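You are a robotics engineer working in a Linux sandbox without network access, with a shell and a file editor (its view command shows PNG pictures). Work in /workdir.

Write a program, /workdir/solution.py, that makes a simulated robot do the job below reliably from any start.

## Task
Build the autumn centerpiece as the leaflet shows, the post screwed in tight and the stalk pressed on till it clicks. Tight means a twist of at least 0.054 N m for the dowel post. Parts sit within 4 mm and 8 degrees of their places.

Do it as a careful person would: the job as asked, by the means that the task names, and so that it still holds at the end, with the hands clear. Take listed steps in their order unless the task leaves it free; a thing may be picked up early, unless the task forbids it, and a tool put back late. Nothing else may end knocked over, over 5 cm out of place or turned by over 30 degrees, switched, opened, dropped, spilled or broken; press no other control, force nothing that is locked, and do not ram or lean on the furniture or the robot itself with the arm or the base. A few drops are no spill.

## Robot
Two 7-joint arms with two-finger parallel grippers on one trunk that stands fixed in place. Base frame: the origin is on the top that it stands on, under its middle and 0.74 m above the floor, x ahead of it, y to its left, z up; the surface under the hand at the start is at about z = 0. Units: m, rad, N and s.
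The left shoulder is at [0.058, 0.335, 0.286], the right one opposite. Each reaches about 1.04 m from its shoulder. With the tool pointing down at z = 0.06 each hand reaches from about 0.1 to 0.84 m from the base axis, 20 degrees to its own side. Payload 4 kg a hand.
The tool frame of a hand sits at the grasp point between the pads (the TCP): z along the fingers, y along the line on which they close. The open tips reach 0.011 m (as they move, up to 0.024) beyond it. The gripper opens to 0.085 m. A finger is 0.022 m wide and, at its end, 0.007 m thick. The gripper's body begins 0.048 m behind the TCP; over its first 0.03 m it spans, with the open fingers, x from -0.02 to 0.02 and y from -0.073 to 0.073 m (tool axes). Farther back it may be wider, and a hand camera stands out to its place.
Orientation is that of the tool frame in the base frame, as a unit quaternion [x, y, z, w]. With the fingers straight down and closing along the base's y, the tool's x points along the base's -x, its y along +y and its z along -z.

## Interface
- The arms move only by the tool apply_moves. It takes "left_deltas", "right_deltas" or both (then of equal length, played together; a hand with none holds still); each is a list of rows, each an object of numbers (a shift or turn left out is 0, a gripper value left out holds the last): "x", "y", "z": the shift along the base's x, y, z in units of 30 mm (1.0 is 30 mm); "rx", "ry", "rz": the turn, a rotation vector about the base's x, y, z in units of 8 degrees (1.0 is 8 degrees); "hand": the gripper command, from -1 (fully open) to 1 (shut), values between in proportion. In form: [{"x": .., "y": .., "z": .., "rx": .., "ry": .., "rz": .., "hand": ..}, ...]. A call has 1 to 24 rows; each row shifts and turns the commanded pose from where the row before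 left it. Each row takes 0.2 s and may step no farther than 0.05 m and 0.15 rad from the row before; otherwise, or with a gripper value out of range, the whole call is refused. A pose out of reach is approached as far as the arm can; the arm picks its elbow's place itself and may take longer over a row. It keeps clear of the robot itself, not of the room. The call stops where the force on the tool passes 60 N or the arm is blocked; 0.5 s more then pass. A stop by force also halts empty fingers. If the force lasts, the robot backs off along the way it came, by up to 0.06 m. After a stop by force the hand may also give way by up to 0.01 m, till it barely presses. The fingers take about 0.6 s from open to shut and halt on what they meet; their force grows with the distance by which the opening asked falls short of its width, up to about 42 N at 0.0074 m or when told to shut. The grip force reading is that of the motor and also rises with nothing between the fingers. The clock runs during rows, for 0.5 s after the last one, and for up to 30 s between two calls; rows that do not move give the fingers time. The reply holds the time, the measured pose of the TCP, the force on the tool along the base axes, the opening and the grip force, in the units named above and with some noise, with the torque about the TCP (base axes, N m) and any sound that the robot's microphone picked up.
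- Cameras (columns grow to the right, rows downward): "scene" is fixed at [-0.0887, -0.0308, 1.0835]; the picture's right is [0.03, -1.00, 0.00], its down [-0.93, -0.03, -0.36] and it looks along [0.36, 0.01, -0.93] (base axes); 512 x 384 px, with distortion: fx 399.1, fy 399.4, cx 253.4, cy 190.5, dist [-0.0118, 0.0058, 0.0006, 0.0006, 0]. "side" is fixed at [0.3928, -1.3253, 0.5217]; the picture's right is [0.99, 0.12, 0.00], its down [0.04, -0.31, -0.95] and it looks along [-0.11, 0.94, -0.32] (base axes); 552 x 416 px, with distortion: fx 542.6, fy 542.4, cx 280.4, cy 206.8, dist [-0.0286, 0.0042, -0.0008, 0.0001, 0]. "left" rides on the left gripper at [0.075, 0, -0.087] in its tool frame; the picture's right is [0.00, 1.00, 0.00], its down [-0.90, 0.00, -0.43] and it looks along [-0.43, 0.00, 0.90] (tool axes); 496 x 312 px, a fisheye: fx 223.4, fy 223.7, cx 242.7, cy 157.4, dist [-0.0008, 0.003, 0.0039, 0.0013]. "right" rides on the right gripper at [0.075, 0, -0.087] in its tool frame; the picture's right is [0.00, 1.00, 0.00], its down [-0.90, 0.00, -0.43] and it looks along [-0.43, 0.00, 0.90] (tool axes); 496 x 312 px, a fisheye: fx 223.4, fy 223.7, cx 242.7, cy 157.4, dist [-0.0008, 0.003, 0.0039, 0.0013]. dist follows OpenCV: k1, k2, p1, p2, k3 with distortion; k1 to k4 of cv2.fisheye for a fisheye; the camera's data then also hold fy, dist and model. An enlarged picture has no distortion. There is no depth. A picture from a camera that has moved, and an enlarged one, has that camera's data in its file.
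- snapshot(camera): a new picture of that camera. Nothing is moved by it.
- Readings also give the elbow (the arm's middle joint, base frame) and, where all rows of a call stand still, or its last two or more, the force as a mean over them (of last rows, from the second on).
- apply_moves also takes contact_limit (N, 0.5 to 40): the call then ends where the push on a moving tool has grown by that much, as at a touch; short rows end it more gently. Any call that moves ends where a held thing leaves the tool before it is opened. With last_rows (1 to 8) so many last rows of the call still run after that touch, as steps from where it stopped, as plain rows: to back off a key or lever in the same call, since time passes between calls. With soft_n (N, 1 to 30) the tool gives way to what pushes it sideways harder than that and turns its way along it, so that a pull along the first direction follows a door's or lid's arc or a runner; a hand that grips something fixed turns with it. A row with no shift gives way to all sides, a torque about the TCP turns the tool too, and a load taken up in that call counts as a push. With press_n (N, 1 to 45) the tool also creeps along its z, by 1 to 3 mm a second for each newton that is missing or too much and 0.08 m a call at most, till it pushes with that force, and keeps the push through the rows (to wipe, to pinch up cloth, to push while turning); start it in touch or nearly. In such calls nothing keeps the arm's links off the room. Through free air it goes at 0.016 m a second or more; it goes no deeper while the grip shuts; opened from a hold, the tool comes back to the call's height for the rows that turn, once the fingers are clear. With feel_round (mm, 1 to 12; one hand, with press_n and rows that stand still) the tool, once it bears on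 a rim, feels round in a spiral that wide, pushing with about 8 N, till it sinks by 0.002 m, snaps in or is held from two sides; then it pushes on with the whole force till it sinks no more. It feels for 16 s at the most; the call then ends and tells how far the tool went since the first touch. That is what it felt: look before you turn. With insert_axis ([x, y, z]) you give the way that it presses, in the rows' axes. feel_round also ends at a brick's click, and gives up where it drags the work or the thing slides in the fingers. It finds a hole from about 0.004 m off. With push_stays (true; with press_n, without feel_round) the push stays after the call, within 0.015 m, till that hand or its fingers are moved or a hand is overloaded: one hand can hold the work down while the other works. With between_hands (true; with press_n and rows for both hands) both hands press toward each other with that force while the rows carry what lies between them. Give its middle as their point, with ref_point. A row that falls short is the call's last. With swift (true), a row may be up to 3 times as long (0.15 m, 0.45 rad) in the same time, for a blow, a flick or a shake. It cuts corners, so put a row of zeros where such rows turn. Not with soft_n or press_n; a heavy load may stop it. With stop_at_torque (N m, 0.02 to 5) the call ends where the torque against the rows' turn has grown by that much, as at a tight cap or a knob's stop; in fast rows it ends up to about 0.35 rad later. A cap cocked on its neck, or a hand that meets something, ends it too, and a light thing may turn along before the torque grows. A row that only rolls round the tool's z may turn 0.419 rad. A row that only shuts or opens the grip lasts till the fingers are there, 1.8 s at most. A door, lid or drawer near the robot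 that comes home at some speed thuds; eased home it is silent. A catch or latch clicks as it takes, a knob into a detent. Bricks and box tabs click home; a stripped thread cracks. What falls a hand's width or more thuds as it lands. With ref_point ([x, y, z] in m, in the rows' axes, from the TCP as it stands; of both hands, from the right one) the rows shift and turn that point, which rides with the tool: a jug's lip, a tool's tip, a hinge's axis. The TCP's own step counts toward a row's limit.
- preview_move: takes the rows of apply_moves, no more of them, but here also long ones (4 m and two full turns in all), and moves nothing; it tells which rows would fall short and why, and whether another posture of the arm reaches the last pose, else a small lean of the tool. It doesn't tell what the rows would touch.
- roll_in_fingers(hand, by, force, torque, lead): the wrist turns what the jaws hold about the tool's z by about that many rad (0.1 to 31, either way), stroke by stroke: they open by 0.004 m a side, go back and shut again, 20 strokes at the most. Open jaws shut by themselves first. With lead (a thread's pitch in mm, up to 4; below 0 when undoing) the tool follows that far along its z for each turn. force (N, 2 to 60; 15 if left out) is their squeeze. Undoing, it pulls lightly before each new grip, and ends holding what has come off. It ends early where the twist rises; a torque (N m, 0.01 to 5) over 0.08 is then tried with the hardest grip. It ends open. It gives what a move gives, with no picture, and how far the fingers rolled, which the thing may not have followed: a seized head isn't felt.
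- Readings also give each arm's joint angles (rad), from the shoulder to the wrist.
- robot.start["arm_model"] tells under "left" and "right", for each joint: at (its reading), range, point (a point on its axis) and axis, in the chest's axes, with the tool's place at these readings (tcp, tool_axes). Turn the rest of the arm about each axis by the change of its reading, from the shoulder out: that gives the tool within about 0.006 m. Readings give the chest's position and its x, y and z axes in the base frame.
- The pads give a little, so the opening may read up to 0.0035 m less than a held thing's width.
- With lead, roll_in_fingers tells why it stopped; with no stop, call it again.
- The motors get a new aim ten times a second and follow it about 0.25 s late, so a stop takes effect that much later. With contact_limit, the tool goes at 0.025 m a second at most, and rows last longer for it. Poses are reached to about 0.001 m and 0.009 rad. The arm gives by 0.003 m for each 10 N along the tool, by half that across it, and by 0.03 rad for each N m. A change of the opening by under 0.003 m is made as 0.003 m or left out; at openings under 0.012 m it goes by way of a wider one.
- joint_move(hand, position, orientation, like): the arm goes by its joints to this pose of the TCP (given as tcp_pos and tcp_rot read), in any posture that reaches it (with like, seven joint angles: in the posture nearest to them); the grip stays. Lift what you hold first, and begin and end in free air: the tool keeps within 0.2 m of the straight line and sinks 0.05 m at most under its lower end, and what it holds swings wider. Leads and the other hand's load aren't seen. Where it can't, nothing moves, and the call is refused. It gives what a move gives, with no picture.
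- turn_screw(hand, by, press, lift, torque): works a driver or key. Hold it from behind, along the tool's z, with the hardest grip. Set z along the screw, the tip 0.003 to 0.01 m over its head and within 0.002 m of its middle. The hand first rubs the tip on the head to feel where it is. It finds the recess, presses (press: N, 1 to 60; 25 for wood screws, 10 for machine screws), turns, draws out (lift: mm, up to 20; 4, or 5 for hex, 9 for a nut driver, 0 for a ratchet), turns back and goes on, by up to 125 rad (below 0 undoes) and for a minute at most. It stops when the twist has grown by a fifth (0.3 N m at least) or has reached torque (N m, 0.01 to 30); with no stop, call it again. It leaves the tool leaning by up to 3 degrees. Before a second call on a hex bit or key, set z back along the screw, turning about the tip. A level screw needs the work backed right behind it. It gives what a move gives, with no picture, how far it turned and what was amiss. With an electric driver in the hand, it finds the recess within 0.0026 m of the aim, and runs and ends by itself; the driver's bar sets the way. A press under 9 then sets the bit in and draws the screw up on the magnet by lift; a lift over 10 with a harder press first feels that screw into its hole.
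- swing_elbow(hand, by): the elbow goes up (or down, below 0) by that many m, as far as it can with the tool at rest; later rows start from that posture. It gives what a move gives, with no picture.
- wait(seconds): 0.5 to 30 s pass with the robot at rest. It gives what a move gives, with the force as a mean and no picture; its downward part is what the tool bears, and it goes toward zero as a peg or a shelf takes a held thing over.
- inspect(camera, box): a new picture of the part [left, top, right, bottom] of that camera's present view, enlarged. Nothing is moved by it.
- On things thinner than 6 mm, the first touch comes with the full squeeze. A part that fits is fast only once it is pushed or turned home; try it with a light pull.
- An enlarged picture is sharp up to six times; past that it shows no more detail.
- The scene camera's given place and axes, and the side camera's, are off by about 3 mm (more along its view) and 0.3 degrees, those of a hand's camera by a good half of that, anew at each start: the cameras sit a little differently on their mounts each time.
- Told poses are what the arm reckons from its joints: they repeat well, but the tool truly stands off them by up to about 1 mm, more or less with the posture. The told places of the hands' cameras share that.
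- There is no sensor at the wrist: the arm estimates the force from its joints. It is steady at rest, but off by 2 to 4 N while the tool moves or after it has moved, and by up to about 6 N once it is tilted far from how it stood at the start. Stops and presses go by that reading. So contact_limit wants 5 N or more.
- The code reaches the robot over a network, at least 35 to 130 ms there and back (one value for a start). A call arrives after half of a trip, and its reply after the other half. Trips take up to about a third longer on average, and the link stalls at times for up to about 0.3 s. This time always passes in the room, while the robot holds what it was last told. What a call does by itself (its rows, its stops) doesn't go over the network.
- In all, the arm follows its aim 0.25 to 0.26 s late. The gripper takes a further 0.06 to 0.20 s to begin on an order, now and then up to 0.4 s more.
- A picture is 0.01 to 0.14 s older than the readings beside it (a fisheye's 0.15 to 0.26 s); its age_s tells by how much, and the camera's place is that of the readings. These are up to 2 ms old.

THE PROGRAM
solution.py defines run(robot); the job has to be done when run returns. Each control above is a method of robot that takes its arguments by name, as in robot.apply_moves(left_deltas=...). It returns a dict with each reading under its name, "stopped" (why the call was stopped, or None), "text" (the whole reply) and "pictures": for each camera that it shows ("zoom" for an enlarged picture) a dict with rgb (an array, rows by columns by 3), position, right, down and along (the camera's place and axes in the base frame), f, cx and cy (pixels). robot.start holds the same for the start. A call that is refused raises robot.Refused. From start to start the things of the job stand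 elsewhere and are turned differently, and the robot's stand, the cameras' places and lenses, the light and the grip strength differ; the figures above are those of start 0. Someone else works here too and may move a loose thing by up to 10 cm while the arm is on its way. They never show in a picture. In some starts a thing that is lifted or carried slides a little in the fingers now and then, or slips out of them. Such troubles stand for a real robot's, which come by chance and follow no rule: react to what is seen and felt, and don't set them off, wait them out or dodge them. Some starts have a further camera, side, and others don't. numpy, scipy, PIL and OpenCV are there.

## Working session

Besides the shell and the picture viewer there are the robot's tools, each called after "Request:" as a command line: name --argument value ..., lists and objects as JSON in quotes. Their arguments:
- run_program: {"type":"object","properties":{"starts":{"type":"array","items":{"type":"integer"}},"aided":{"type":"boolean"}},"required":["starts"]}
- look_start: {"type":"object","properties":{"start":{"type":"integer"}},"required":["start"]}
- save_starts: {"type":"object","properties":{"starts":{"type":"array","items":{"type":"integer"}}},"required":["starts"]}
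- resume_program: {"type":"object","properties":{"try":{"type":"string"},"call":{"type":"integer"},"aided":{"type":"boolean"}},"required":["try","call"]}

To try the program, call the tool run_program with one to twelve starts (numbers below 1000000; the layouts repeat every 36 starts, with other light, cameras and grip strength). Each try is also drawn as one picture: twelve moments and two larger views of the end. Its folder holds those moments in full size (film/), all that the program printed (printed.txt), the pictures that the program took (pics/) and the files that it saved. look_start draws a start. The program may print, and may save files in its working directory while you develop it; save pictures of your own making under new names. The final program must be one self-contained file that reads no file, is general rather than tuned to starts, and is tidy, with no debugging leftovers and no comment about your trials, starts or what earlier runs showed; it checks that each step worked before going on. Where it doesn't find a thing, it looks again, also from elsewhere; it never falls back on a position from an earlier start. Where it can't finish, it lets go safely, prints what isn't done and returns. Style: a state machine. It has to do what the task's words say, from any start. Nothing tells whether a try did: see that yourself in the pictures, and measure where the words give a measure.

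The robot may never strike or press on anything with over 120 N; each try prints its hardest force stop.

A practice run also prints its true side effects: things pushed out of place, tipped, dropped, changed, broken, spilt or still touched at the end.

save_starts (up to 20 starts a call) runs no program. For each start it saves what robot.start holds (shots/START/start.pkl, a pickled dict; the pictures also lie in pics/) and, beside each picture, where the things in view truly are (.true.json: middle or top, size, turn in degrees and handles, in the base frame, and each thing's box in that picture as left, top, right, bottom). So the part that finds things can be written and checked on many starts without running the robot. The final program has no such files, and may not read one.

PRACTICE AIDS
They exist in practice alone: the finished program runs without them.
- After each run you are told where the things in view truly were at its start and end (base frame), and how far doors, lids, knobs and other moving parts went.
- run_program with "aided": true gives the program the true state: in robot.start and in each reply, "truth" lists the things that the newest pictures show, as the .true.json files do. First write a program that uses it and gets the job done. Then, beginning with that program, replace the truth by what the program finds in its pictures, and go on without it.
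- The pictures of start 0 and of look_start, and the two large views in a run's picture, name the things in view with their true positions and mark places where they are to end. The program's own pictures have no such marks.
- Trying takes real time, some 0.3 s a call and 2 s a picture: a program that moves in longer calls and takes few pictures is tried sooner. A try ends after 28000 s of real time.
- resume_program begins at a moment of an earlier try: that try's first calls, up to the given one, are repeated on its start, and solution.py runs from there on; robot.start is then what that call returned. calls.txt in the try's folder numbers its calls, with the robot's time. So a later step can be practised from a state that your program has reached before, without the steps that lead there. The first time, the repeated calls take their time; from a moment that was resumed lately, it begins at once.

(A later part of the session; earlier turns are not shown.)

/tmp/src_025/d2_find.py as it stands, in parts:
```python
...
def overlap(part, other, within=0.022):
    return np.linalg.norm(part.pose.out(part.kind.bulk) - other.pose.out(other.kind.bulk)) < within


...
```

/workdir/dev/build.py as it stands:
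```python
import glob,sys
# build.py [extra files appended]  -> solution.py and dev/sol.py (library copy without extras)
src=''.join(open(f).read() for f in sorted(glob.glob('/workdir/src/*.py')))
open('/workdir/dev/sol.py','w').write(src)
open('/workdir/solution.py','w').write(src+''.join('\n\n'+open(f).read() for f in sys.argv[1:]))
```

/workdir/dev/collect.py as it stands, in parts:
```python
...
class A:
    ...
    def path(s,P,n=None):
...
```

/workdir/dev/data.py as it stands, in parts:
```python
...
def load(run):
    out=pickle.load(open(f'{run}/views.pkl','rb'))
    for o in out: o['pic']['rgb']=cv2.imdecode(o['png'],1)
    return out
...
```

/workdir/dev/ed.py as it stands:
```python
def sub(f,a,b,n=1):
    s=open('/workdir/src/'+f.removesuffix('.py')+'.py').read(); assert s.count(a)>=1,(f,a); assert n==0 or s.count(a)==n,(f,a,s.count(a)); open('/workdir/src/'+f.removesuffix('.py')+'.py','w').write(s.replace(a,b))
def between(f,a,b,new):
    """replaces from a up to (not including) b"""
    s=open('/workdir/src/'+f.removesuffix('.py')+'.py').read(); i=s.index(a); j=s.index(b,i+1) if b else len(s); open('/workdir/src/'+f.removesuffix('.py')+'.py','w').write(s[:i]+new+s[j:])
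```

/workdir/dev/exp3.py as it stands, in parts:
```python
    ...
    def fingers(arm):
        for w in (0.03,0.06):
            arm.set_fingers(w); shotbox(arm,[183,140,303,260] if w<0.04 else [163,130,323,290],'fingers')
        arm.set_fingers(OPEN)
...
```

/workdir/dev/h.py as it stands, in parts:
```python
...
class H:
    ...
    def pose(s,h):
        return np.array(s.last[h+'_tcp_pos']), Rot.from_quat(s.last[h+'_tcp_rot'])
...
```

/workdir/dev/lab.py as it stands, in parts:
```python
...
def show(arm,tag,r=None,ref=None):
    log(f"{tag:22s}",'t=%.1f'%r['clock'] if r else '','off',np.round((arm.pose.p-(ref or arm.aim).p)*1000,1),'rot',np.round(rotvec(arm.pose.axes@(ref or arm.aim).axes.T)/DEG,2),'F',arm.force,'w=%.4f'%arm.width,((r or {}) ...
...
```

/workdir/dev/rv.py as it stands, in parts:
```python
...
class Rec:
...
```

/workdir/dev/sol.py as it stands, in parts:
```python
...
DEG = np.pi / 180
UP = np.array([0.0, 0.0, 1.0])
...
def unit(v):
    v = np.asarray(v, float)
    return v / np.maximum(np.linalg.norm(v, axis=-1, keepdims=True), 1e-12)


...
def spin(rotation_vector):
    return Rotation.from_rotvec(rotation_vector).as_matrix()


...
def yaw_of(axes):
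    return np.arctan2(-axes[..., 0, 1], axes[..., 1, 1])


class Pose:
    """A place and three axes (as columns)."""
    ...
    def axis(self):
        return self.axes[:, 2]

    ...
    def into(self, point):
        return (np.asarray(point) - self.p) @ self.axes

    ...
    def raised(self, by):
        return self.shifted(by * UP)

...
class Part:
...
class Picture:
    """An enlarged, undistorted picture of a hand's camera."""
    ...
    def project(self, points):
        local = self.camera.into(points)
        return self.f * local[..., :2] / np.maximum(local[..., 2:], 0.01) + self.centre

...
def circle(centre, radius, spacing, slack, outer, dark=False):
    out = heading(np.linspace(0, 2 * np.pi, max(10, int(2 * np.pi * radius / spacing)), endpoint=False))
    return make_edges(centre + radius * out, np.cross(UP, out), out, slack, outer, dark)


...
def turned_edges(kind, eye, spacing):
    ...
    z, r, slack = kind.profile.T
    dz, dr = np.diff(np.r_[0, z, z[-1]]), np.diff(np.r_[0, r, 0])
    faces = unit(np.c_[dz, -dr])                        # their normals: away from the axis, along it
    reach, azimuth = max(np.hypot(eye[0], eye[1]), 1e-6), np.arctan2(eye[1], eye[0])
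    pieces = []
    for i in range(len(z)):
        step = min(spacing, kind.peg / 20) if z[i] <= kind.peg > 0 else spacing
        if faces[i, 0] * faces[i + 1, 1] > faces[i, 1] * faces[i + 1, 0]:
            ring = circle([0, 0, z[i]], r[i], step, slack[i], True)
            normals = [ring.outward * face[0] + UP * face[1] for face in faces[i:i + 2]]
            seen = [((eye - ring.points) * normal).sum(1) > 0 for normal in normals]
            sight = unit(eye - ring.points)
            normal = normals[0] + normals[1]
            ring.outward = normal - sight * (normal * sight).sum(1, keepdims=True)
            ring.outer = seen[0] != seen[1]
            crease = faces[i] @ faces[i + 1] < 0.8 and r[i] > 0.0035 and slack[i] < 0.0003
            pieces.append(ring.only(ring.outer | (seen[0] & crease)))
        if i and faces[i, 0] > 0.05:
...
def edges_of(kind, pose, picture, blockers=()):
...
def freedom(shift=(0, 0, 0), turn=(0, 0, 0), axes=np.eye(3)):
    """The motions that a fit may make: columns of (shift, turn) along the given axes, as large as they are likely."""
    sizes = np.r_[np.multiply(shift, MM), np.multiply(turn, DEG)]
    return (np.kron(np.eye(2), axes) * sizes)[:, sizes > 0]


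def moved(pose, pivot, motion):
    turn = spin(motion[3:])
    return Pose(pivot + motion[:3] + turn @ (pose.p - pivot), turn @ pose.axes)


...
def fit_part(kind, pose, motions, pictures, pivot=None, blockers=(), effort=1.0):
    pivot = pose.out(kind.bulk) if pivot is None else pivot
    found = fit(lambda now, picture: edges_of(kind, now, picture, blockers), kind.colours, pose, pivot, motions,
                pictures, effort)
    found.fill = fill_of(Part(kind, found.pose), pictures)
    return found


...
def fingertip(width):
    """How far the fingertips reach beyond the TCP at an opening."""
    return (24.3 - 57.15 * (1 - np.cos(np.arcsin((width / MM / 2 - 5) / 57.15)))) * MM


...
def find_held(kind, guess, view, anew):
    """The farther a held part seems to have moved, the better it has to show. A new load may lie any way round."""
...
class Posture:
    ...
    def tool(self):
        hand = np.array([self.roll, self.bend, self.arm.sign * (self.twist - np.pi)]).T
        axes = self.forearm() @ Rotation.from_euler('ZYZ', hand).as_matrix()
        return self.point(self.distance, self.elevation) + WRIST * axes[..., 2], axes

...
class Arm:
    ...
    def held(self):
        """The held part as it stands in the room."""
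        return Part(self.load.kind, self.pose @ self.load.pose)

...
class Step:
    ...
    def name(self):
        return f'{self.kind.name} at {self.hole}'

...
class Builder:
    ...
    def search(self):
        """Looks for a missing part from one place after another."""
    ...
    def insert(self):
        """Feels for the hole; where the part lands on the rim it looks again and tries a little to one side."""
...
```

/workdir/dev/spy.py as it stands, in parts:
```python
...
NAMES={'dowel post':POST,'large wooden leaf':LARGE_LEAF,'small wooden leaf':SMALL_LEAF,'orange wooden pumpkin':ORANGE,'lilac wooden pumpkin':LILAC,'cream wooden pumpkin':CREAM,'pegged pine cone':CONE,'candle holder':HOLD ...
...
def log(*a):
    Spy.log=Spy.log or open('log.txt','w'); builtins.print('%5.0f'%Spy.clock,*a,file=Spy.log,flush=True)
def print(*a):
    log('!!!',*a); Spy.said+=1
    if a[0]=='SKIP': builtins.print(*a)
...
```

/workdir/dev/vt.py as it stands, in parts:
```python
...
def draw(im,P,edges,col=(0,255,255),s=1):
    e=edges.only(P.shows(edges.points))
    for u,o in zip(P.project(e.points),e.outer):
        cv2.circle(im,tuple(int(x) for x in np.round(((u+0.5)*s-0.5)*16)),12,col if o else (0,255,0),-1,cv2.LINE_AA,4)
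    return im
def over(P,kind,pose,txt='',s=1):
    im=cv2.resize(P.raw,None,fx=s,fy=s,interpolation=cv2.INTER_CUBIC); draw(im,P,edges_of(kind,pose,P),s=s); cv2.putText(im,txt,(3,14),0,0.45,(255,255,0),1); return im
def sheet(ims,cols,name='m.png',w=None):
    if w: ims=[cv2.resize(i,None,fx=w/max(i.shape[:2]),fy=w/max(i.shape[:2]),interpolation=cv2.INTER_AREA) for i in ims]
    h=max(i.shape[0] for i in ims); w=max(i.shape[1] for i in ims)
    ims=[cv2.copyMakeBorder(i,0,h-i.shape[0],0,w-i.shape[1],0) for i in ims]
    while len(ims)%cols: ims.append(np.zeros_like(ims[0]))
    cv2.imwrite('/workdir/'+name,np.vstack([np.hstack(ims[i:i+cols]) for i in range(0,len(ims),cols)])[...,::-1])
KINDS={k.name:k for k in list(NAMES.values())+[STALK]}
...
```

```bash
cd /workdir; cat > dev/dl.py <<'E'
import sys,glob,re
for run in sys.argv[1].split(','):
  for f in sorted(glob.glob(f'/workdir/runs/{run}_start*/log.txt')):
    out=None
    for l in open(f):
        t=l[6:].strip()
        if t.startswith('=='):
            out=[] if 'dahlia' in t else None; name=t[3:].split(' at ')[0]
        if out is None: continue
        if t.startswith('plan'): out=[re.search(r'tilt (\S+)',t)[1]+'°']
        m=re.match(r'apply_moves #(\d+) stopped.*z (\S+)$',t)
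        if m: out.append('z%s'%m[2])
        m=re.match(r'load d\[(.*?)\] (\S+)deg.*pics \[(\d+)\].*err \[(.*?)\] tilt (\S+)',t)
        if m and any(o.startswith('z') for o in out): out.append('(p%s d%s e%s %s)'%(m[3],','.join(m[1].split()[::2]),','.join(m[4].split()),m[5]))
        m=re.match(r'(insert|lower) foot z (\S+)',t)
        if m: out.append('%s%s'%(m[1][0],m[2]))
        if t.startswith('lower foot') or t.startswith('!!! insert'):
            if any(o.startswith('(') for o in out): print(f.split('/')[-2],name[:4],' '.join(out[:14]))
            out=[]
E
python3 dev/dl.py 024,025 | cut -c1-260
```

```text
024_start11 yell 20° z94.0 (p139 d0.6,-1.2 e-1.2,-0.6,0.8 1/1) z93.3 (p140 d0.3,-0.9 e-1.1,-0.7,0.9 1/2) i22.2 z79.8 l16.4
024_start11 pink 30° z91.1 (p161 d-1.6,-1.6 e-0.7,0.4,2.1 0/1) i22.1 z77.3 l17.3
024_start12 yell 40° z89.8 (p160 d0.7,-3.5 e0.2,-0.2,0.9 3/0) z89.9 (p161 d1.0,0.0 e0.4,0.3,0.7 1/3) z91.2 (p162 d-1.3,2.4 e-0.5,-1.6,-0.7 3/4) i21.7 l14.5
024_start12 red  55° z87.7 (p173 d-0.5,-1.0 e-1.2,-1.6,0.9 1/0) i21.8 l15.8
024_start12 pink 20° z92.9 (p184 d0.7,-1.8 e-1.0,1.3,1.7 0/0) i21.9 z78.9 l16.7
024_start15 yell 30° z91.5 (p136 d0.5,-1.4 e-1.4,0.2,1.1 1/1) z93.1 (p137 d-0.5,1.8 e-0.1,0.1,-0.4 1/1) i22.1 l14.7
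024_start15 red  20° z94.8 (p148 d0.2,-0.1 e1.4,1.3,1.6 1/1) z94.3 (p149 d0.9,-0.8 e2.0,1.2,1.6 1/0) z94.2 (p150 d0.5,-0.3 e2.4,1.8,1.6 0/1) z96.3 (p151 d-1.8,2.7 e0.8,0.5,-0.1 1/1) i21.7 l14.7
024_start16 yell 20° z92.5 (p135 d1.4,-1.8 e-1.9,0.6,1.6 1/1) z94.4 (p136 d-1.4,2.0 e-0.5,-0.2,0.1 2/1) i21.7 l15.3
024_start17 pink 20° z91.5 (p179 d1.9,-3.7 e0.1,0.4,1.8 4/0) i22.1 z77.1 l16.8
024_start18 pink 20° z93.1 (p163 d1.0,-2.3 e0.3,0.5,1.0 1/1) z92.4 (p164 d0.5,-1.0 e-0.9,1.0,2.1 1/2) i22.4 z78.0 l16.7
024_start19 pink 20° z92.7 (p151 d1.1,-1.5 e-1.7,0.4,1.5 1/0) z93.3 (p152 d-0.5,0.8 e-1.4,0.2,1.7 1/1) i22.0 z79.0 l16.3
024_start20 pink 30° z91.3 (p151 d0.8,-2.4 e-0.7,-0.1,1.6 2/1) z91.3 (p152 d0.4,0.0 e-0.5,-0.1,0.7 1/3) i22.7 z76.6 l16.2
024_start21 red  20° z93.5 (p154 d0.9,-1.4 e-2.1,0.2,1.3 1/1) z94.9 (p155 d-0.6,1.5 e-0.6,0.6,0.5 1/0) i22.3 l15.3
024_start21 pink 20° z92.6 (p166 d1.5,-2.9 e-0.2,0.1,2.0 3/0) i21.9 z78.0 l16.8
024_start3 red  20° z90.9 (p159 d1.7,-3.5 e0.5,-0.1,1.5 3/0) i22.0 l16.2
024_start3 pink 20° z92.7 (p170 d0.9,-2.2 e1.5,-0.6,1.8 0/1) i21.5 z78.4 l16.5
024_start6 pink 30° z90.9 (p180 d-2.8,-0.1 e-0.7,-0.2,0.8 4/1) z93.0 (p181 d2.8,0.1 e-0.5,-0.1,0.0 3/3) z92.5 (p182 d0.2,-0.2 e-0.4,0.6,-0.0 1/0) i21.5 l14.7
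025_start17 red  30° z92.2 (p168 d0.5,-2.0 e-0.8,0.7,1.6 1/0) i22.3 z77.7 l16.2
025_start18 pink 20° z92.3 (p198 d1.0,-1.9 e-0.2,0.6,0.8 1/1) i22.4 z77.7 l16.3
025_start22 yell 30° z92.3 (p166 d-0.1,-0.2 e2.8,-0.6,-0.8 0/3) z92.5 (p167 d2.8,-1.5 e1.8,-0.6,-0.9 3/3) i22.9 l13.9
025_start22 pink 20° z93.8 (p188 d1.3,-2.6 e-1.0,-0.7,1.4 3/0) i22.1 z78.5 l16.4
025_start23 pink 30° z91.5 (p192 d0.5,-2.1 e-0.6,0.6,1.5 1/0) z92.2 (p193 d-0.3,1.0 e-0.7,0.9,0.5 1/1) i21.4 z77.6 l15.9
025_start36 yell 20° z92.4 (p139 d0.5,-1.2 e0.7,-0.2,1.3 1/0) z92.9 (p140 d0.0,0.4 e1.1,0.1,0.4 0/1) i22.1 z78.3 l15.8
025_start36 pink -30° z95.9 (p167 d-1.6,1.8 e-0.0,-0.3,0.0 1/3) z94.2 (p168 d0.9,-1.3 e-0.7,-0.4,2.0 0/2) z96.0 (p169 d-1.0,1.4 e-0.3,-0.1,-0.0 0/2) i22.0 l15.0
025_start38 red  30° z91.2 (p180 d-3.6,0.7 e-0.3,-3.6,-0.5 5/2) z91.7 (p181 d-1.4,0.9 e0.5,-4.6,-0.6 2/3)
025_start38 red  z91.8 (p186 d0.1,-0.5 e0.4,-3.4,-0.7 0/4) z91.7 (p187 d-1.3,0.5 e0.1,-4.4,-0.7 2/4) z92.0 (p188 d1.1,-0.5 e0.5,-3.1,-0.5 1/6) z91.7 (p189 d-1.4,0.6 e0.3,-4.1,-0.6 2/4) z91.9 (p190 d1.5,-0.7 e0.6,-3.0,-0.5 2/6) z91.9 (p191 d-0.4,0.5 e0.1,-4.1,-
025_start40 red  30° z91.4 (p166 d-3.5,0.4 e-1.0,-1.5,1.0 4/0) z93.5 (p167 d0.1,1.4 e-1.9,-2.5,-0.7 1/4) z93.5 (p168 d-0.8,0.3 e-1.6,-2.5,-0.6 0/4) z93.5 (p169 d-0.2,0.2 e-2.2,-2.7,-0.7 0/4) z93.6 (p170 d1.0,-0.6 e-1.3,-2.1,-0.6 1/5) z93.3 (p171 d-0.8,0.3 e-1.
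025_start43 pink 40° z89.2 (p197 d-3.8,-0.6 e1.8,-0.1,2.0 3/0) z91.7 (p198 d-0.9,3.1 e3.2,-0.8,-0.0 3/3) z92.1 (p199 d-0.3,0.3 e3.0,-0.1,-0.1 1/6)
025_start43 pink z92.4 (p204 d-0.4,-0.1 e2.9,-0.0,0.2 0/7) z92.2 (p205 d-0.6,0.1 e3.1,-0.1,0.3 2/7) z92.3 (p206 d0.3,-0.3 e3.1,0.4,0.2 0/9) z92.6 (p207 d-0.3,0.4 e3.0,0.0,0.3 1/9) z92.4 (p208 d0.4,-0.6 e2.5,-0.6,0.3 0/9) z92.4 (p209 d0.2,-0.1 e1.3,-0.3,0.4 0/9
025_start43 pink z92.1 (p220 d-0.6,-0.2 e1.4,0.4,0.5 1/8) z92.3 (p221 d-0.5,0.3 e1.8,-0.3,0.6 1/10) z92.2 (p222 d-0.4,-0.0 e1.7,-0.8,0.7 1/10) z92.1 (p223 d1.0,-0.7 e1.2,-0.0,0.6 1/12) z92.3 (p224 d0.9,-0.3 e-0.2,-0.5,0.7 1/10) z92.2 (p225 d-0.2,0.2 e0.6,0.4,0
025_start43 pink z92.3 (p236 d0.5,-0.3 e0.6,-0.3,0.6 1/10) z92.0 (p237 d-1.1,0.5 e1.0,-0.2,0.6 2/9) z92.1 (p238 d0.5,-0.4 e1.0,-0.2,0.6 1/11) z92.2 (p239 d0.7,-0.3 e0.9,-0.7,0.6 1/11) z92.0 (p240 d-1.4,0.7 e1.6,0.2,0.6 2/10) z92.0 (p241 d-0.8,0.4 e1.5,-0.4,0.5
025_start43 pink z92.1 (p252 d0.8,-0.1 e1.1,-0.1,0.4 1/12) z92.0 (p253 d-1.3,0.6 e2.0,-0.4,0.5 1/11) z92.0 (p254 d1.3,-0.8 e1.2,0.1,0.4 1/12) z92.1 (p255 d0.4,-0.2 e0.7,0.3,0.6 1/11) z91.9 (p256 d0.6,-0.4 e0.9,0.2,0.5 1/10) z91.9 (p257 d-0.7,0.4 e0.8,-0.2,0.5 
025_start43 pink z91.7 (p268 d0.6,-0.6 e1.0,-0.1,0.4 1/12) z91.6 (p269 d1.0,-0.8 e0.3,0.0,0.5 1/12) z91.7 (p270 d-0.3,0.4 e0.7,-0.3,0.5 0/11) z91.6 (p271 d-0.8,0.4 e1.7,-0.1,0.5 1/11) z91.3 (p272 d-1.5,0.6 e2.3,-0.0,0.3 2/13) z93.5 (p273 d2.1,0.9 e3.3,-0.7,1.5
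025_start44 yell 30° z93.9 (p158 d0.5,-0.4 e-0.0,-0.8,0.3 1/1) z94.0 (p159 d0.0,0.2 e0.3,-0.7,0.3 1/0) i22.2 l15.2
025_start44 red  20° z91.6 (p170 d1.3,-3.2 e0.0,-0.7,1.8 3/1) z91.2 (p171 d0.5,-0.3 e-1.1,-0.1,1.8 0/3) i22.4 z77.2 l16.8
025_start44 pink 20° z88.7 (p188 d-2.3,-1.1 e-0.9,0.9,1.0 4/1) z89.9 (p189 d-0.0,0.9 e-0.8,0.7,0.2 0/4) z90.5 (p190 d2.9,-0.6 e-0.7,0.4,-0.5 4/4) z88.1 (p191 d-3.3,-0.6 e-0.9,0.2,0.8 5/1) z90.2 (p192 d3.5,0.2 e0.2,0.0,-0.5 4/6) z88.5 (p193 d0.6,-1.5 e0.3,-0.6,
```

```bash
cd /workdir; cat dev/rv.py; python3 dev/rv.py 025_start43 196-203 4
```

```text
# viewer for rec.pkl
import sys,os; sys.path.insert(0,'/workdir/dev')
from vt import *
KINDS['plank']=PLANK
import glob
def rundir(r):
    return r if os.path.isdir(r) else sorted(glob.glob(f'/workdir/runs/{r}*'))[-1]
def records(r):
    out=[]
    with open(rundir(r)+'/rec.pkl','rb') as f:
        while True:
            try: out.append(pickle.load(f))
            except Exception: break
    return out
class Rec:
    def __init__(s,r):
        R=records(r); s.pics={v['n']:v for v in R if v['type']=='pic'}; s.fits=[v for v in R if v['type']=='fit']; s.cache={}
    def __getitem__(s,n):
        if n not in s.cache:
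            v=s.pics[n]; d=dict(v['pic']); d['rgb']=cv2.imdecode(v['png'],1)
            P=Picture(d,Pose(*v['camera']),Pose(*v['tool']),v['width'],v['focus'],v['load'] and Part(KINDS[v['load'][0]],Pose(*v['load'][1])),v.get('cast',0.0))
            P.raw=d['rgb']; P.v=v; P.n=n; s.cache[n]=P
        return s.cache[n]
    def room(s,n):
        v=s.pics[n]; r=Room(); r.trays={k:Pose(*t) for k,t in v['trays'].items()}; r.plank=v['plank'] and Pose(*v['plank']); r.leaflet=Pose(*v['leaflet']) if isinstance(v['leaflet'],tuple) else v['leaflet'] and Pose([r.trays['left'].p[0]+0.165,v['leaflet'],0])
        r.built=[Part(KINDS[k],Pose(*p)) for k,p in v['built']]; r.loose=[Part(KINDS[k],Pose(*p)) for k,p in v.get('loose',[])]; return r
    def shown(s,n,marks=True):
        P=s[n]; im=P.raw.copy()
        if marks:
            for f in s.fits:
                if n in f['pics'] and (marks=='all' or n==f['pics'][-1] or len(f['pics'])<=2): draw(im,P,edges_of(KINDS[f['kind']],Pose(*f['pose']),P))
        cv2.putText(im,'%d %s %s'%(n,P.v['state'],P.v['step']),(3,22),0,0.7,(255,255,0),2); return im
if __name__=='__main__':
    R=Rec(sys.argv[1]); ns=[]
    for a in sys.argv[2].split(','): ns+=list(range(int(a.split('-')[0]),int(a.split('-')[-1])+1))
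    cols=int(sys.argv[3]) if len(sys.argv)>3 else min(len(ns),4)
    sheet([R.shown(n,len(sys.argv)<5) for n in ns],cols,w=min(640,1600//cols))
```

View /workdir/m.png

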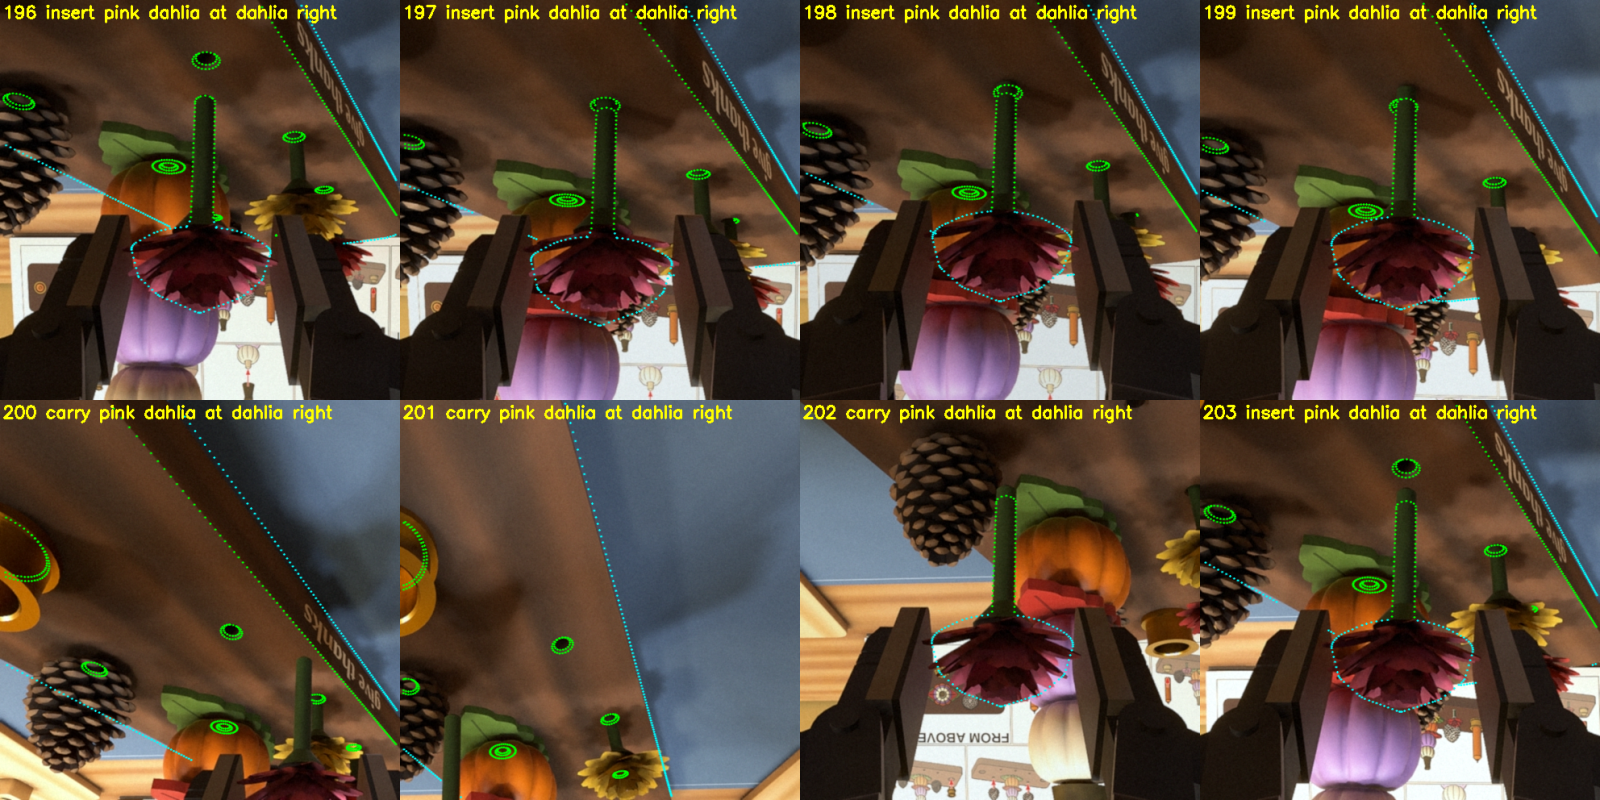

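```bash
cd /workdir; cat dev/t10.py; cat dev/vt.py | head -50; ls runs | sed 's/_start.*//' | sort | uniq -c | tail -12; df -h /workdir | tail -1
```

```text
# offline: new-load search on every first in-hand picture
import sys; sys.path.insert(0,'/workdir/dev')
from rv import *
import time
for r in sys.argv[1:]:
    R=Rec(r); out=[]
    for n,v in R.pics.items():
        if v['state']=='grasp' and v['load'] and not KINDS[v['load'][0]].flat and n<135:
            view=R[n]; kind=view.load.kind; t=time.time()
            a=find_held(kind,view.load.pose,view,False); b=find_held(kind,view.load.pose,view,True)
            if b.score!=a.score: out.append('%d %s %.2f->%.2f turned %.0f tilt %.0f/%s'%(n,kind.name,a.score,b.score,np.degrees(np.arccos(a.pose.axis@b.pose.axis)),np.degrees(np.arccos(b.pose.axis[2])),[t['tilt'] for t in v['truth'] if np.linalg.norm(t['centre']-view.load.middle)<0.03]))
            R.cache.clear()
    print(r,out,'%.1f'%(time.time()-t),flush=True)
from truth import *
import pickle,time
np.set_printoptions(precision=2,suppress=True,linewidth=200)
MOUNT0=Pose(np.array([75,0,-87])*MM,np.array([[0,1,0],[-0.9027,0,-0.4302],[-0.4302,0,0.9027]]).T)
def picture_of(v,offset=(0,0,0)):
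    d=dict(v['pic']); d['rgb']=cv2.imdecode(v['png'],1)
    ax=np.array([d['right'],d['down'],d['along']]).T; u,_,w=np.linalg.svd(ax); ax=u@w
    if 'tool' in v: p=v['tool'][0]; wd=v['width']
    else: p=v['reading'][v['side']+'_tcp_pos']; wd=v['reading'][v['side']+'_grip_width']
    tool=Pose(p,ax@MOUNT0.axes.T)
    P=Picture(d,Pose(tool.out(MOUNT0.p+offset),ax),tool,wd,None)
    P.focus=v['focus'] if 'focus' in v else P.at_height(P.size/2,0.03) if v['tag'] in('survey','pre','aside','after') else tool.out([0,0,0.02])
    P.v=v; P.raw=d['rgb']; return P
def views(run): return pickle.load(open(f'/workdir/runs/{run}/views.pkl','rb'))
def draw(im,P,edges,col=(0,255,255),s=1):
    e=edges.only(P.shows(edges.points))
    for u,o in zip(P.project(e.points),e.outer):
        cv2.circle(im,tuple(int(x) for x in np.round(((u+0.5)*s-0.5)*16)),12,col if o else (0,255,0),-1,cv2.LINE_AA,4)
    return im
def over(P,kind,pose,txt='',s=1):
    im=cv2.resize(P.raw,None,fx=s,fy=s,interpolation=cv2.INTER_CUBIC); draw(im,P,edges_of(kind,pose,P),s=s); cv2.putText(im,txt,(3,14),0,0.45,(255,255,0),1); return im
def sheet(ims,cols,name='m.png',w=None):
    if w: ims=[cv2.resize(i,None,fx=w/max(i.shape[:2]),fy=w/max(i.shape[:2]),interpolation=cv2.INTER_AREA) for i in ims]
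    h=max(i.shape[0] for i in ims); w=max(i.shape[1] for i in ims)
    ims=[cv2.copyMakeBorder(i,0,h-i.shape[0],0,w-i.shape[1],0) for i in ims]
    while len(ims)%cols: ims.append(np.zeros_like(ims[0]))
    cv2.imwrite('/workdir/'+name,np.vstack([np.hstack(ims[i:i+cols]) for i in range(0,len(ims),cols)])[...,::-1])
KINDS={k.name:k for k in list(NAMES.values())+[STALK]}

def silhouette(P,part,shrink,zr=None):
    m=np.zeros(P.size[::-1],'u1'); k=part.kind
    if P.camera.into(part.middle)[2]<0.05: return m>0
    if k.flat:
        O=k.outline*(1-shrink/k.outline.max(0))
        for z in ((k.height,) if shrink>0 else np.linspace(0,k.height,6)): cv2.fillPoly(m,[P.project(part.pose.out(np.c_[O,np.full(len(O),z)])).round().astype('i4')],1)
        if shrink>0:
            for x,y,z,r in k.rims: cv2.fillPoly(m,[P.project(part.pose.out(heading(np.linspace(0,6.28,20))*(r+0.001)+[x,y,k.height])).round().astype('i4')],0)
        return m>0
    lo,hi=zr or (0,k.height); zs=np.linspace(lo+shrink,hi-shrink,16); H=heading(np.linspace(0,6.283,24))
    C=[P.project(part.pose.out(H*max(k.radius_at(np.clip(z,1e-4,k.height-1e-4))-shrink,1e-4)+z*UP)) for z in zs]
    for A,B in zip(C,C[1:]): cv2.fillConvexPoly(m,cv2.convexHull(np.r_[A,B].round().astype('i4')),1)
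    return m>0
      1 014
      1 015
      1 016
      4 017
     12 018
      1 019
      3 020
      6 021
     12 022
      1 023
     12 024
     12 025
/dev/vda        252G  8.9G   73G  11% /
```

```bash
cd /workdir; cat > dev/held_set.py <<'E'
# collects the in-hand pictures of pegged parts
import sys; sys.path.insert(0,'/workdir/dev')
from rv import *
out=[]
for d in sorted(sum([glob.glob(f'/workdir/runs/{r}_start*') for r in sys.argv[1].split(',')],[])):
    R=Rec(d)
    for f in R.fits:
        if f['tag'].startswith('load') and ('dahlia' in f['kind'] or f['kind'] in('cone','post')):
            v=R.pics[f['pics'][-1]]
            if v['state'] in('insert','grasp','carry'): out.append((d.split('/')[-1],v,f))
pickle.dump(out,open('/tmp/held.pkl','wb')); print(len(out)); print([t for t in out[-1][1]['truth'] if 'dahlia' in t['name']][0])
E
python3 dev/held_set.py 024,025; ls -la /tmp/held.pkl
```

```text
621
{'name': 'red silk dahlia', 'centre': [0.364, -0.242, 0.046], 'size': [0.041, 0.041, 0.062], 'yaw': -25.0, 'tilt': 0, 'foot_top_z': [0.015, 0.077]}
-rw-r--r-- 1 agent agent 210000093 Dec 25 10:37 /tmp/held.pkl
```

```bash
cd /workdir; cat > dev/held_view.py <<'E'
import sys; sys.path.insert(0,'/workdir/dev')
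from rv import *
H=pickle.load(open('/tmp/held.pkl','rb'))
def pic(v):
    d=dict(v['pic']); d['rgb']=cv2.imdecode(v['png'],1)
    P=Picture(d,Pose(*v['camera']),Pose(*v['tool']),v['width'],v['focus'],v['load'] and Part(KINDS[v['load'][0]],Pose(*v['load'][1])),v.get('cast',0.0)); P.raw=d['rgb']; P.v=v; return P
def tipcrop(P,kind,pose,txt,half=36,s=3):
    u=P.project(pose.out([0,0,0.003])).round().astype(int)
    im=(255*(P.raw/255.)**0.6).astype('u1')
    im=cv2.resize(im,None,fx=s,fy=s,interpolation=cv2.INTER_CUBIC); draw(im,P,edges_of(kind,pose,P),s=s)
    im=cv2.getRectSubPix(im,(2*half*s,2*half*s),tuple(map(float,(u+0.5)*s))); cv2.putText(im,txt,(3,12),0,0.42,(255,255,0),1); return im
def firsts():
    seen=set()
    for run,v,f in H:
        if v['state']=='insert' and (run,v['step']) not in seen: seen.add((run,v['step'])); yield run,v,f
if __name__=='__main__':
    ims=[]
    for run,v,f in firsts():
        if sys.argv[1] in f['kind']:
            P=pic(v); tilt=np.degrees(np.arcsin(P.tool.axes[2,0]))
            ims.append(tipcrop(P,KINDS[f['kind']],Pose(*f['pose']),'%s %d %.0f'%(run.replace('_start',':'),v['n'],tilt)))
    print(len(ims)); sheet(ims[:int(sys.argv[2])],7)
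E
python3 dev/held_view.py dahlia 35
```

```text
72
```

View /workdir/m.png

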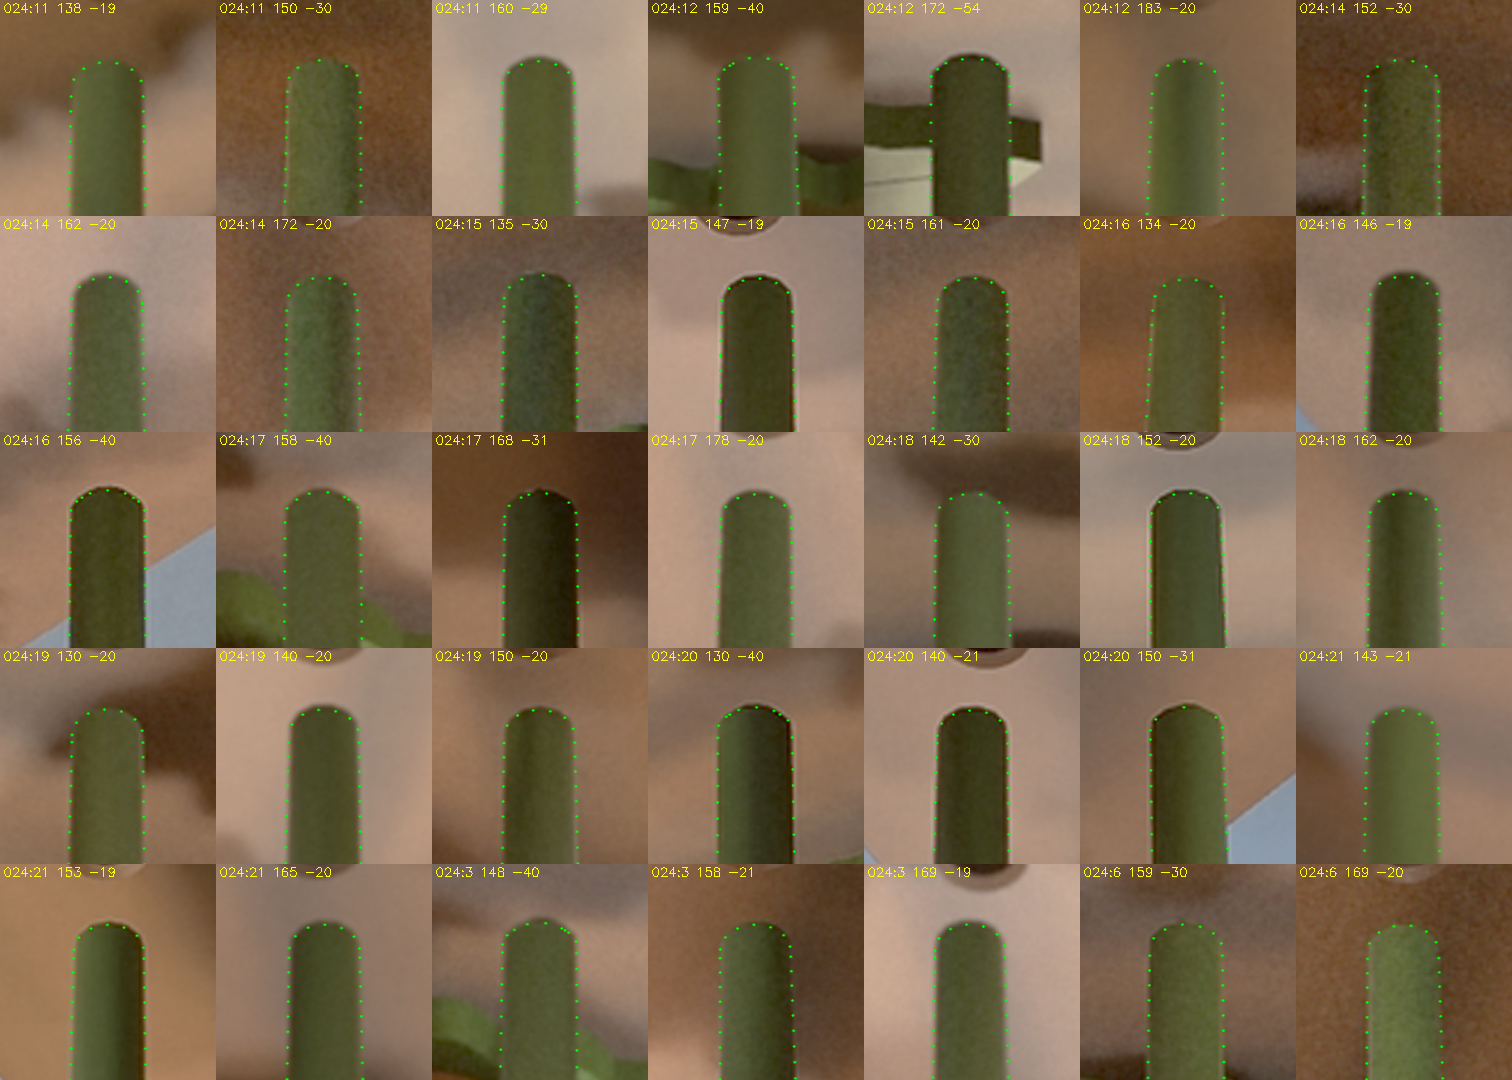

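```bash
cd /workdir; cat > dev/t11.py <<'E'
from held_view import *
for word in ('dahlia','cone','post'):
  E=[]
  for run,v,f in firsts():
    if word in f['kind']:
        kind=KINDS[f['kind']]; pose=Pose(*f['pose']); m=pose.out([0,0,kind.height/2]); tool=Pose(*v['tool'])
        t=min((t for t in v['truth'] if NAMES.get(t['name']) is kind),key=lambda t:np.linalg.norm(m-t['centre']))
        pl=[t for t in v['truth'] if 'plank' in t['name']][0]
        ac=unit(tool.axes[:,1]*[1,1,0]); al=np.cross(UP,ac); al*=np.sign(al@(v['camera'][0]-m))
        e=(m-t['centre'])*1000; pe=(v['plank'][0]-pl['centre'])*1000
        E.append([e@al,e@ac,e[2],pe@al,pe@ac,(e-pe)@al,(e-pe)@ac,t['tilt'],np.degrees(np.arcsin(pose.axis@al))])
  E=np.array(E); print(word,len(E),'\n',E.mean(0),'\n',E.std(0))
E
cd dev; python3 t11.py
```

```text
dahlia 72 
 [-0.49  0.   -0.17 -0.09 -0.04 -0.4   0.04  0.57 -0.05] 
 [0.85 0.42 0.67 0.63 0.49 0.9  0.48 0.68 0.29]
cone 46 
 [ 0.09 -0.01  0.1   0.39 -0.02 -0.3   0.01  1.    0.1 ] 
 [0.74 0.46 0.55 0.73 0.42 0.83 0.53 0.63 0.51]
post 24 
 [ 0.12 -0.03 -1.4   0.18  0.11 -0.06 -0.15  0.42 -0.42] 
 [0.61 0.43 1.05 0.89 0.46 0.67 0.47 0.49 0.56]
```

```bash
cd /workdir; cat > dev/t12.py <<'E'
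from held_view import *
import sol
rows=[]; 
F=[x for x in firsts() if 'dahlia' in x[2]['kind']][::3]
for run,v,f in F:
    P=pic(v); kind=KINDS[f['kind']]; pose=Pose(*f['pose']); pivot=P.tool.out([0,0,fingertip(P.opening)-kind.grip_depth]); r=[]
    for a in (0,-10,-5,-2.5,2.5,5,10):
        g=moved(pose,pivot,np.r_[0,0,0,P.tool.axes[:,1]*a*DEG]); b=find_held(kind,g,P,False)
        r.append(np.linalg.norm((b.pose.p-pose.p)[:2])*1000)
    rows.append(r)
rows=np.array(rows); print('tip off after a pitch error of 0,-10,-5,-2.5,2.5,5,10\n',np.median(rows,0),'\n',np.percentile(rows,90,axis=0))
out=[]
for run,v,f in H:
    if run in('025_start43','025_start38') and 'dahlia' in f['kind'] and v['state']=='insert' and v['n']%4==0:
        P=pic(v); kind=KINDS[f['kind']]; b=find_held(kind,Pose(*f['pose']),P,False); m=b.pose.out([0,0,0.031])
        t=min((t for t in v['truth'] if NAMES.get(t['name']) is kind),key=lambda t:np.linalg.norm(m-t['centre']))
        out.append('%.0f/%d(%.1f)'%(np.degrees(np.arccos(b.pose.axis[2])),t['tilt'],np.linalg.norm(m-t['centre'])*1000))
print(' '.join(out))
E
python3 dev/build.py; cd dev; time python3 t12.py
python3 - <<'E'
import sys; sys.path.insert(0,'/workdir/dev')
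from ed import *
sub('c_vision',"""            ring = circle([0, 0, z[i]], r[i], step, slack[i], True)
""","""            ring = circle([0, 0, z[i]], r[i], 0.0003 if z[i] < 0.001 < kind.peg else step, slack[i], True)
""")
E
cd ..; python3 dev/build.py; cd dev; time python3 t12.py
```

```text
tip off after a pitch error of 0,-10,-5,-2.5,2.5,5,10
 [0.06 7.85 3.95 1.89 0.34 3.82 7.3 ] 
 [0.19 8.39 4.35 2.53 0.55 4.46 8.91]
5/2(3.8) 2/6(3.1) 1/5(3.6) 0/1(1.5) 0/0(1.1) 0/1(0.9) 1/7(3.1) 1/9(2.6) 0/9(2.3) 1/8(1.6) 1/10(0.7) 1/11(1.3) 1/10(0.8) 2/10(1.8) 0/13(1.8) 1/12(1.2) 1/10(1.1) 1/10(2.4) 1/12(1.1) 2/13(2.4) 2/20(2.8)
tip off after a pitch error of 0,-10,-5,-2.5,2.5,5,10
 [0.06 7.09 3.63 0.15 0.18 0.39 0.86] 
 [0.14 7.9  3.82 0.62 0.45 1.66 8.12]
5/2(3.9) 3/6(2.7) 0/5(2.9) 0/1(1.4) 0/0(1.1) 0/1(0.8) 0/7(2.6) 1/9(2.5) 1/9(1.6) 1/8(1.6) 2/10(0.9) 2/11(0.8) 1/10(0.8) 1/10(1.2) 0/13(1.6) 3/12(0.5) 2/10(0.5) 1/10(2.4) 2/12(0.5) 2/13(2.4) 3/20(2.3)
real	0m54.126s
user	1m5.177s
sys	0m0.550s

real	1m6.259s
user	2m6.280s
sys	0m1.227s
```

```bash
cd /workdir; python3 - <<'E'
import sys; sys.path.insert(0,'/workdir/dev')
from ed import *
between('d2_find',"def fit_held(","def overlap(",'''def pinch(kind, view):
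    """The point round which a part turns in the fingers."""
    return view.tool.out([0, 0, fingertip(view.opening) - kind.grip_depth])


def fit_held(kind, guess, view, level, upright, turn, effort=1.5):
    """A fit of a part in the fingers, which may have slid by so many millimetres and turned by so many degrees."""
    motions = np.c_[freedom((level, 0.5, upright), axes=spin(yaw_of(view.tool.axes) * UP)),
                    freedom(turn=(turn, turn, turn * kind.flat), axes=guess.axes)]
    return fit_part(kind, guess, motions, [view], pinch(kind, view), effort=effort)


def find_held(kind, guess, view, anew):
    """The farther a held part seems to have moved, the better it has to show. A new load may lie any way round."""
    fits = [(fit_held(kind, guess.raised(rise), view, *sizes), handicap) for rise, *sizes, handicap in (
        (0, 0.8, 0.8, 1.5, 0), (-0.003, 0.8, 1.5, 1.5, 0.06), (0, 3, 3, 6, 0.1), (0, 8, 8, 15, 0.18))]
    for angle in (-12, -8, -4, 4, 8, 12) if kind.peg else ():
        swung = moved(guess, pinch(kind, view), np.r_[0, 0, 0, angle * DEG * view.tool.axes[:, 1]])
        fits.append((fit_held(kind, swung, view, 0.6, 0.6, 1.5), 0.04 + 0.002 * abs(angle)))
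    if anew:
        turns = [view.tool.axes @ [aside, about, 0] * DEG for about in range(-150, 210, 30) for aside in (-20, 20)]
        guesses = [moved(guess, guess.out(kind.bulk), np.r_[0, 0, 0, turn]) for turn in turns]
        rough = max((fit_held(kind, pose, view, 4, 4, 12, 0.4) for pose in guesses), key=lambda found: found.score)
        fits.append((fit_held(kind, rough.pose, view, 2, 2, 5), 0.18))
    return max(fits, key=lambda pair: pair[0].score - pair[1])[0]


''')
E
grep -n "def overlap" src/d2_find.py; python3 dev/build.py; cd dev; export OMP_NUM_THREADS=1; time python3 t12.py
```

```text
267:def overlap(part, other, within=0.022):
tip off after a pitch error of 0,-10,-5,-2.5,2.5,5,10
 [0.06 0.27 0.14 0.15 0.18 0.15 0.25] 
 [0.14 2.15 3.47 0.62 0.45 0.82 0.41]
5/2(3.9) 6/6(5.7) 4/5(4.4) 0/1(1.4) 0/0(1.1) 0/1(0.8) 0/7(2.6) 1/9(2.5) 1/9(1.6) 1/8(1.6) 2/10(0.9) 2/11(0.8) 1/10(0.8) 6/10(3.2) 0/13(1.6) 6/12(3.5) 2/10(0.5) 1/10(2.4) 2/12(0.5) 2/13(2.4) 3/20(2.3)
real	2m14.517s
user	2m13.506s
sys	0m0.951s
```

```bash
cd /workdir; cat > dev/t13.py <<'E'
from held_view import *
ims=[]
for run,v,f in H:
    if run=='025_start43' and v['n'] in(196,199,204,212,228,244,260,272):
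        P=pic(v); kind=KINDS[f['kind']]; b=find_held(kind,Pose(*f['pose']),P,False); m=b.pose.out([0,0,0.031])
        t=min((t for t in v['truth'] if NAMES.get(t['name']) is kind),key=lambda t:np.linalg.norm(m-t['centre']))
        print(v['n'],'head in tool',P.tool.into(b.pose.out([0,0,0.05]))*1000,'true centre in tool',P.tool.into(t['centre'])*1000,'fit centre',P.tool.into(m)*1000,t['tilt'],t['foot_top_z'],'%.2f'%b.score)
        P.raw=(255*(P.raw/255.)**0.6).astype('u1'); im=over(P,kind,b.pose,str(v['n'])); ims.append(im[60:520,150:490])
sheet(ims,4)
E
cd dev; python3 t13.py
```

```text
196 head in tool [-0.44 -0.08 14.78] true centre in tool [11.93  0.47 28.62] fit centre [11.67  0.31 29.41] 1 [0.046, 0.108] 1.67
199 head in tool [-0.85  0.12 14.66] true centre in tool [11.88  0.15 28.32] fit centre [11.55  0.42 29.05] 6 [0.029, 0.096] 1.68
204 head in tool [-0.56  0.09 14.28] true centre in tool [11.89  0.14 28.55] fit centre [ 9.89  0.34 30.15] 7 [0.028, 0.096] 1.66
212 head in tool [ 0.84  0.14 12.63] true centre in tool [12.23  0.95 28.1 ] fit centre [10.9   0.34 28.74] 9 [0.027, 0.096] 1.66
228 head in tool [ 1.68  0.13 11.73] true centre in tool [12.36  0.69 27.98] fit centre [11.66  0.28 27.9 ] 11 [0.027, 0.097] 1.60
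244 head in tool [ 1.78  0.12 11.15] true centre in tool [12.46  0.26 27.27] fit centre [10.96  0.2  27.78] 13 [0.026, 0.098] 1.59
260 head in tool [ 0.7   0.06 12.12] true centre in tool [12.91  0.21 27.25] fit centre [10.75  0.15 28.25] 10 [0.027, 0.097] 1.61
272 head in tool [ 1.22  0.16 11.3 ] true centre in tool [12.71  0.03 26.58] fit centre [10.66  0.14 27.79] 13 [0.026, 0.097] 1.56
```

View /workdir/m.png

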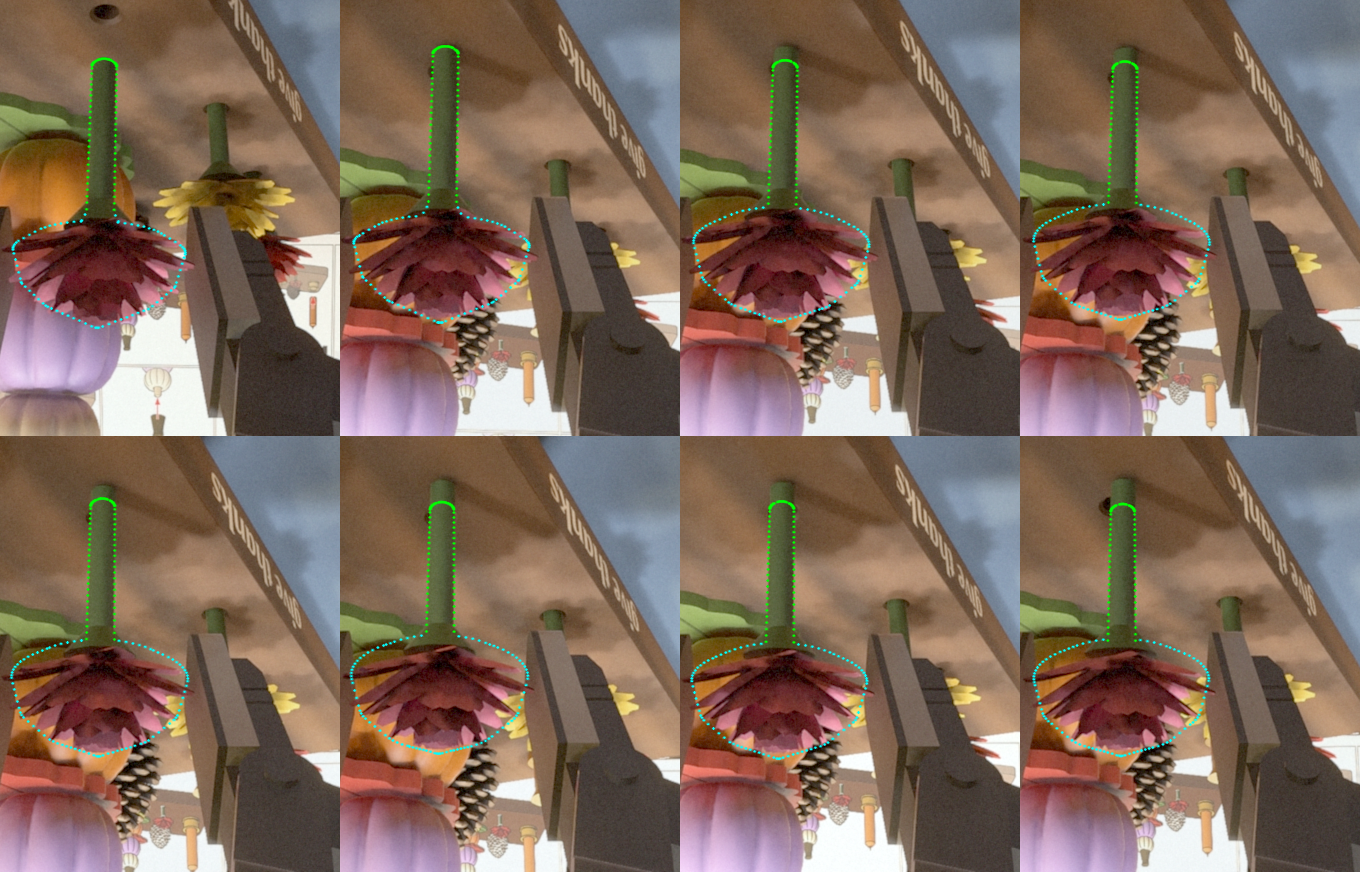

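```bash
cd /workdir; cat > dev/t14.py <<'E'
from held_view import *
ims=[]
for run,v,f in H:
    if run=='025_start43' and v['n'] in(204,244):
        P=pic(v); kind=KINDS[f['kind']]; guess=Pose(*f['pose']); raw=P.raw; P.raw=(255*(P.raw/255.)**0.6).astype('u1')
        for angle in (0,-4,-8,-12,-16):
            swung = moved(guess, pinch(kind, P), np.r_[0, 0, 0, angle * DEG * P.tool.axes[:, 1]])
            b=fit_held(kind, swung, P, 0.6, 0.6, 1.5); e=edges_of(kind,b.pose,P)
            print(v['n'],angle,'%.2f %.2f'%(b.support,b.fill),'tilt %.1f'%np.degrees(np.arccos(b.pose.axis[2])),len(e.points),e.outer.sum())
            ims.append(over(P,kind,b.pose,str(angle))[60:460,170:470])
sheet(ims,5)
E
cd dev; python3 t14.py
```

```text
204 0 1.31 0.60 tilt 0.4 161 85
204 -4 1.34 0.58 tilt 4.0 165 92
204 -8 1.37 0.55 tilt 7.2 168 94
204 -12 1.28 0.55 tilt 12.2 148 79
204 -16 1.29 0.55 tilt 13.7 147 80
244 0 1.33 0.44 tilt 0.2 165 92
244 -4 1.32 0.43 tilt 2.0 163 90
244 -8 1.23 0.44 tilt 6.2 151 81
244 -12 1.23 0.43 tilt 11.5 146 82
244 -16 1.20 0.42 tilt 14.1 143 83
```

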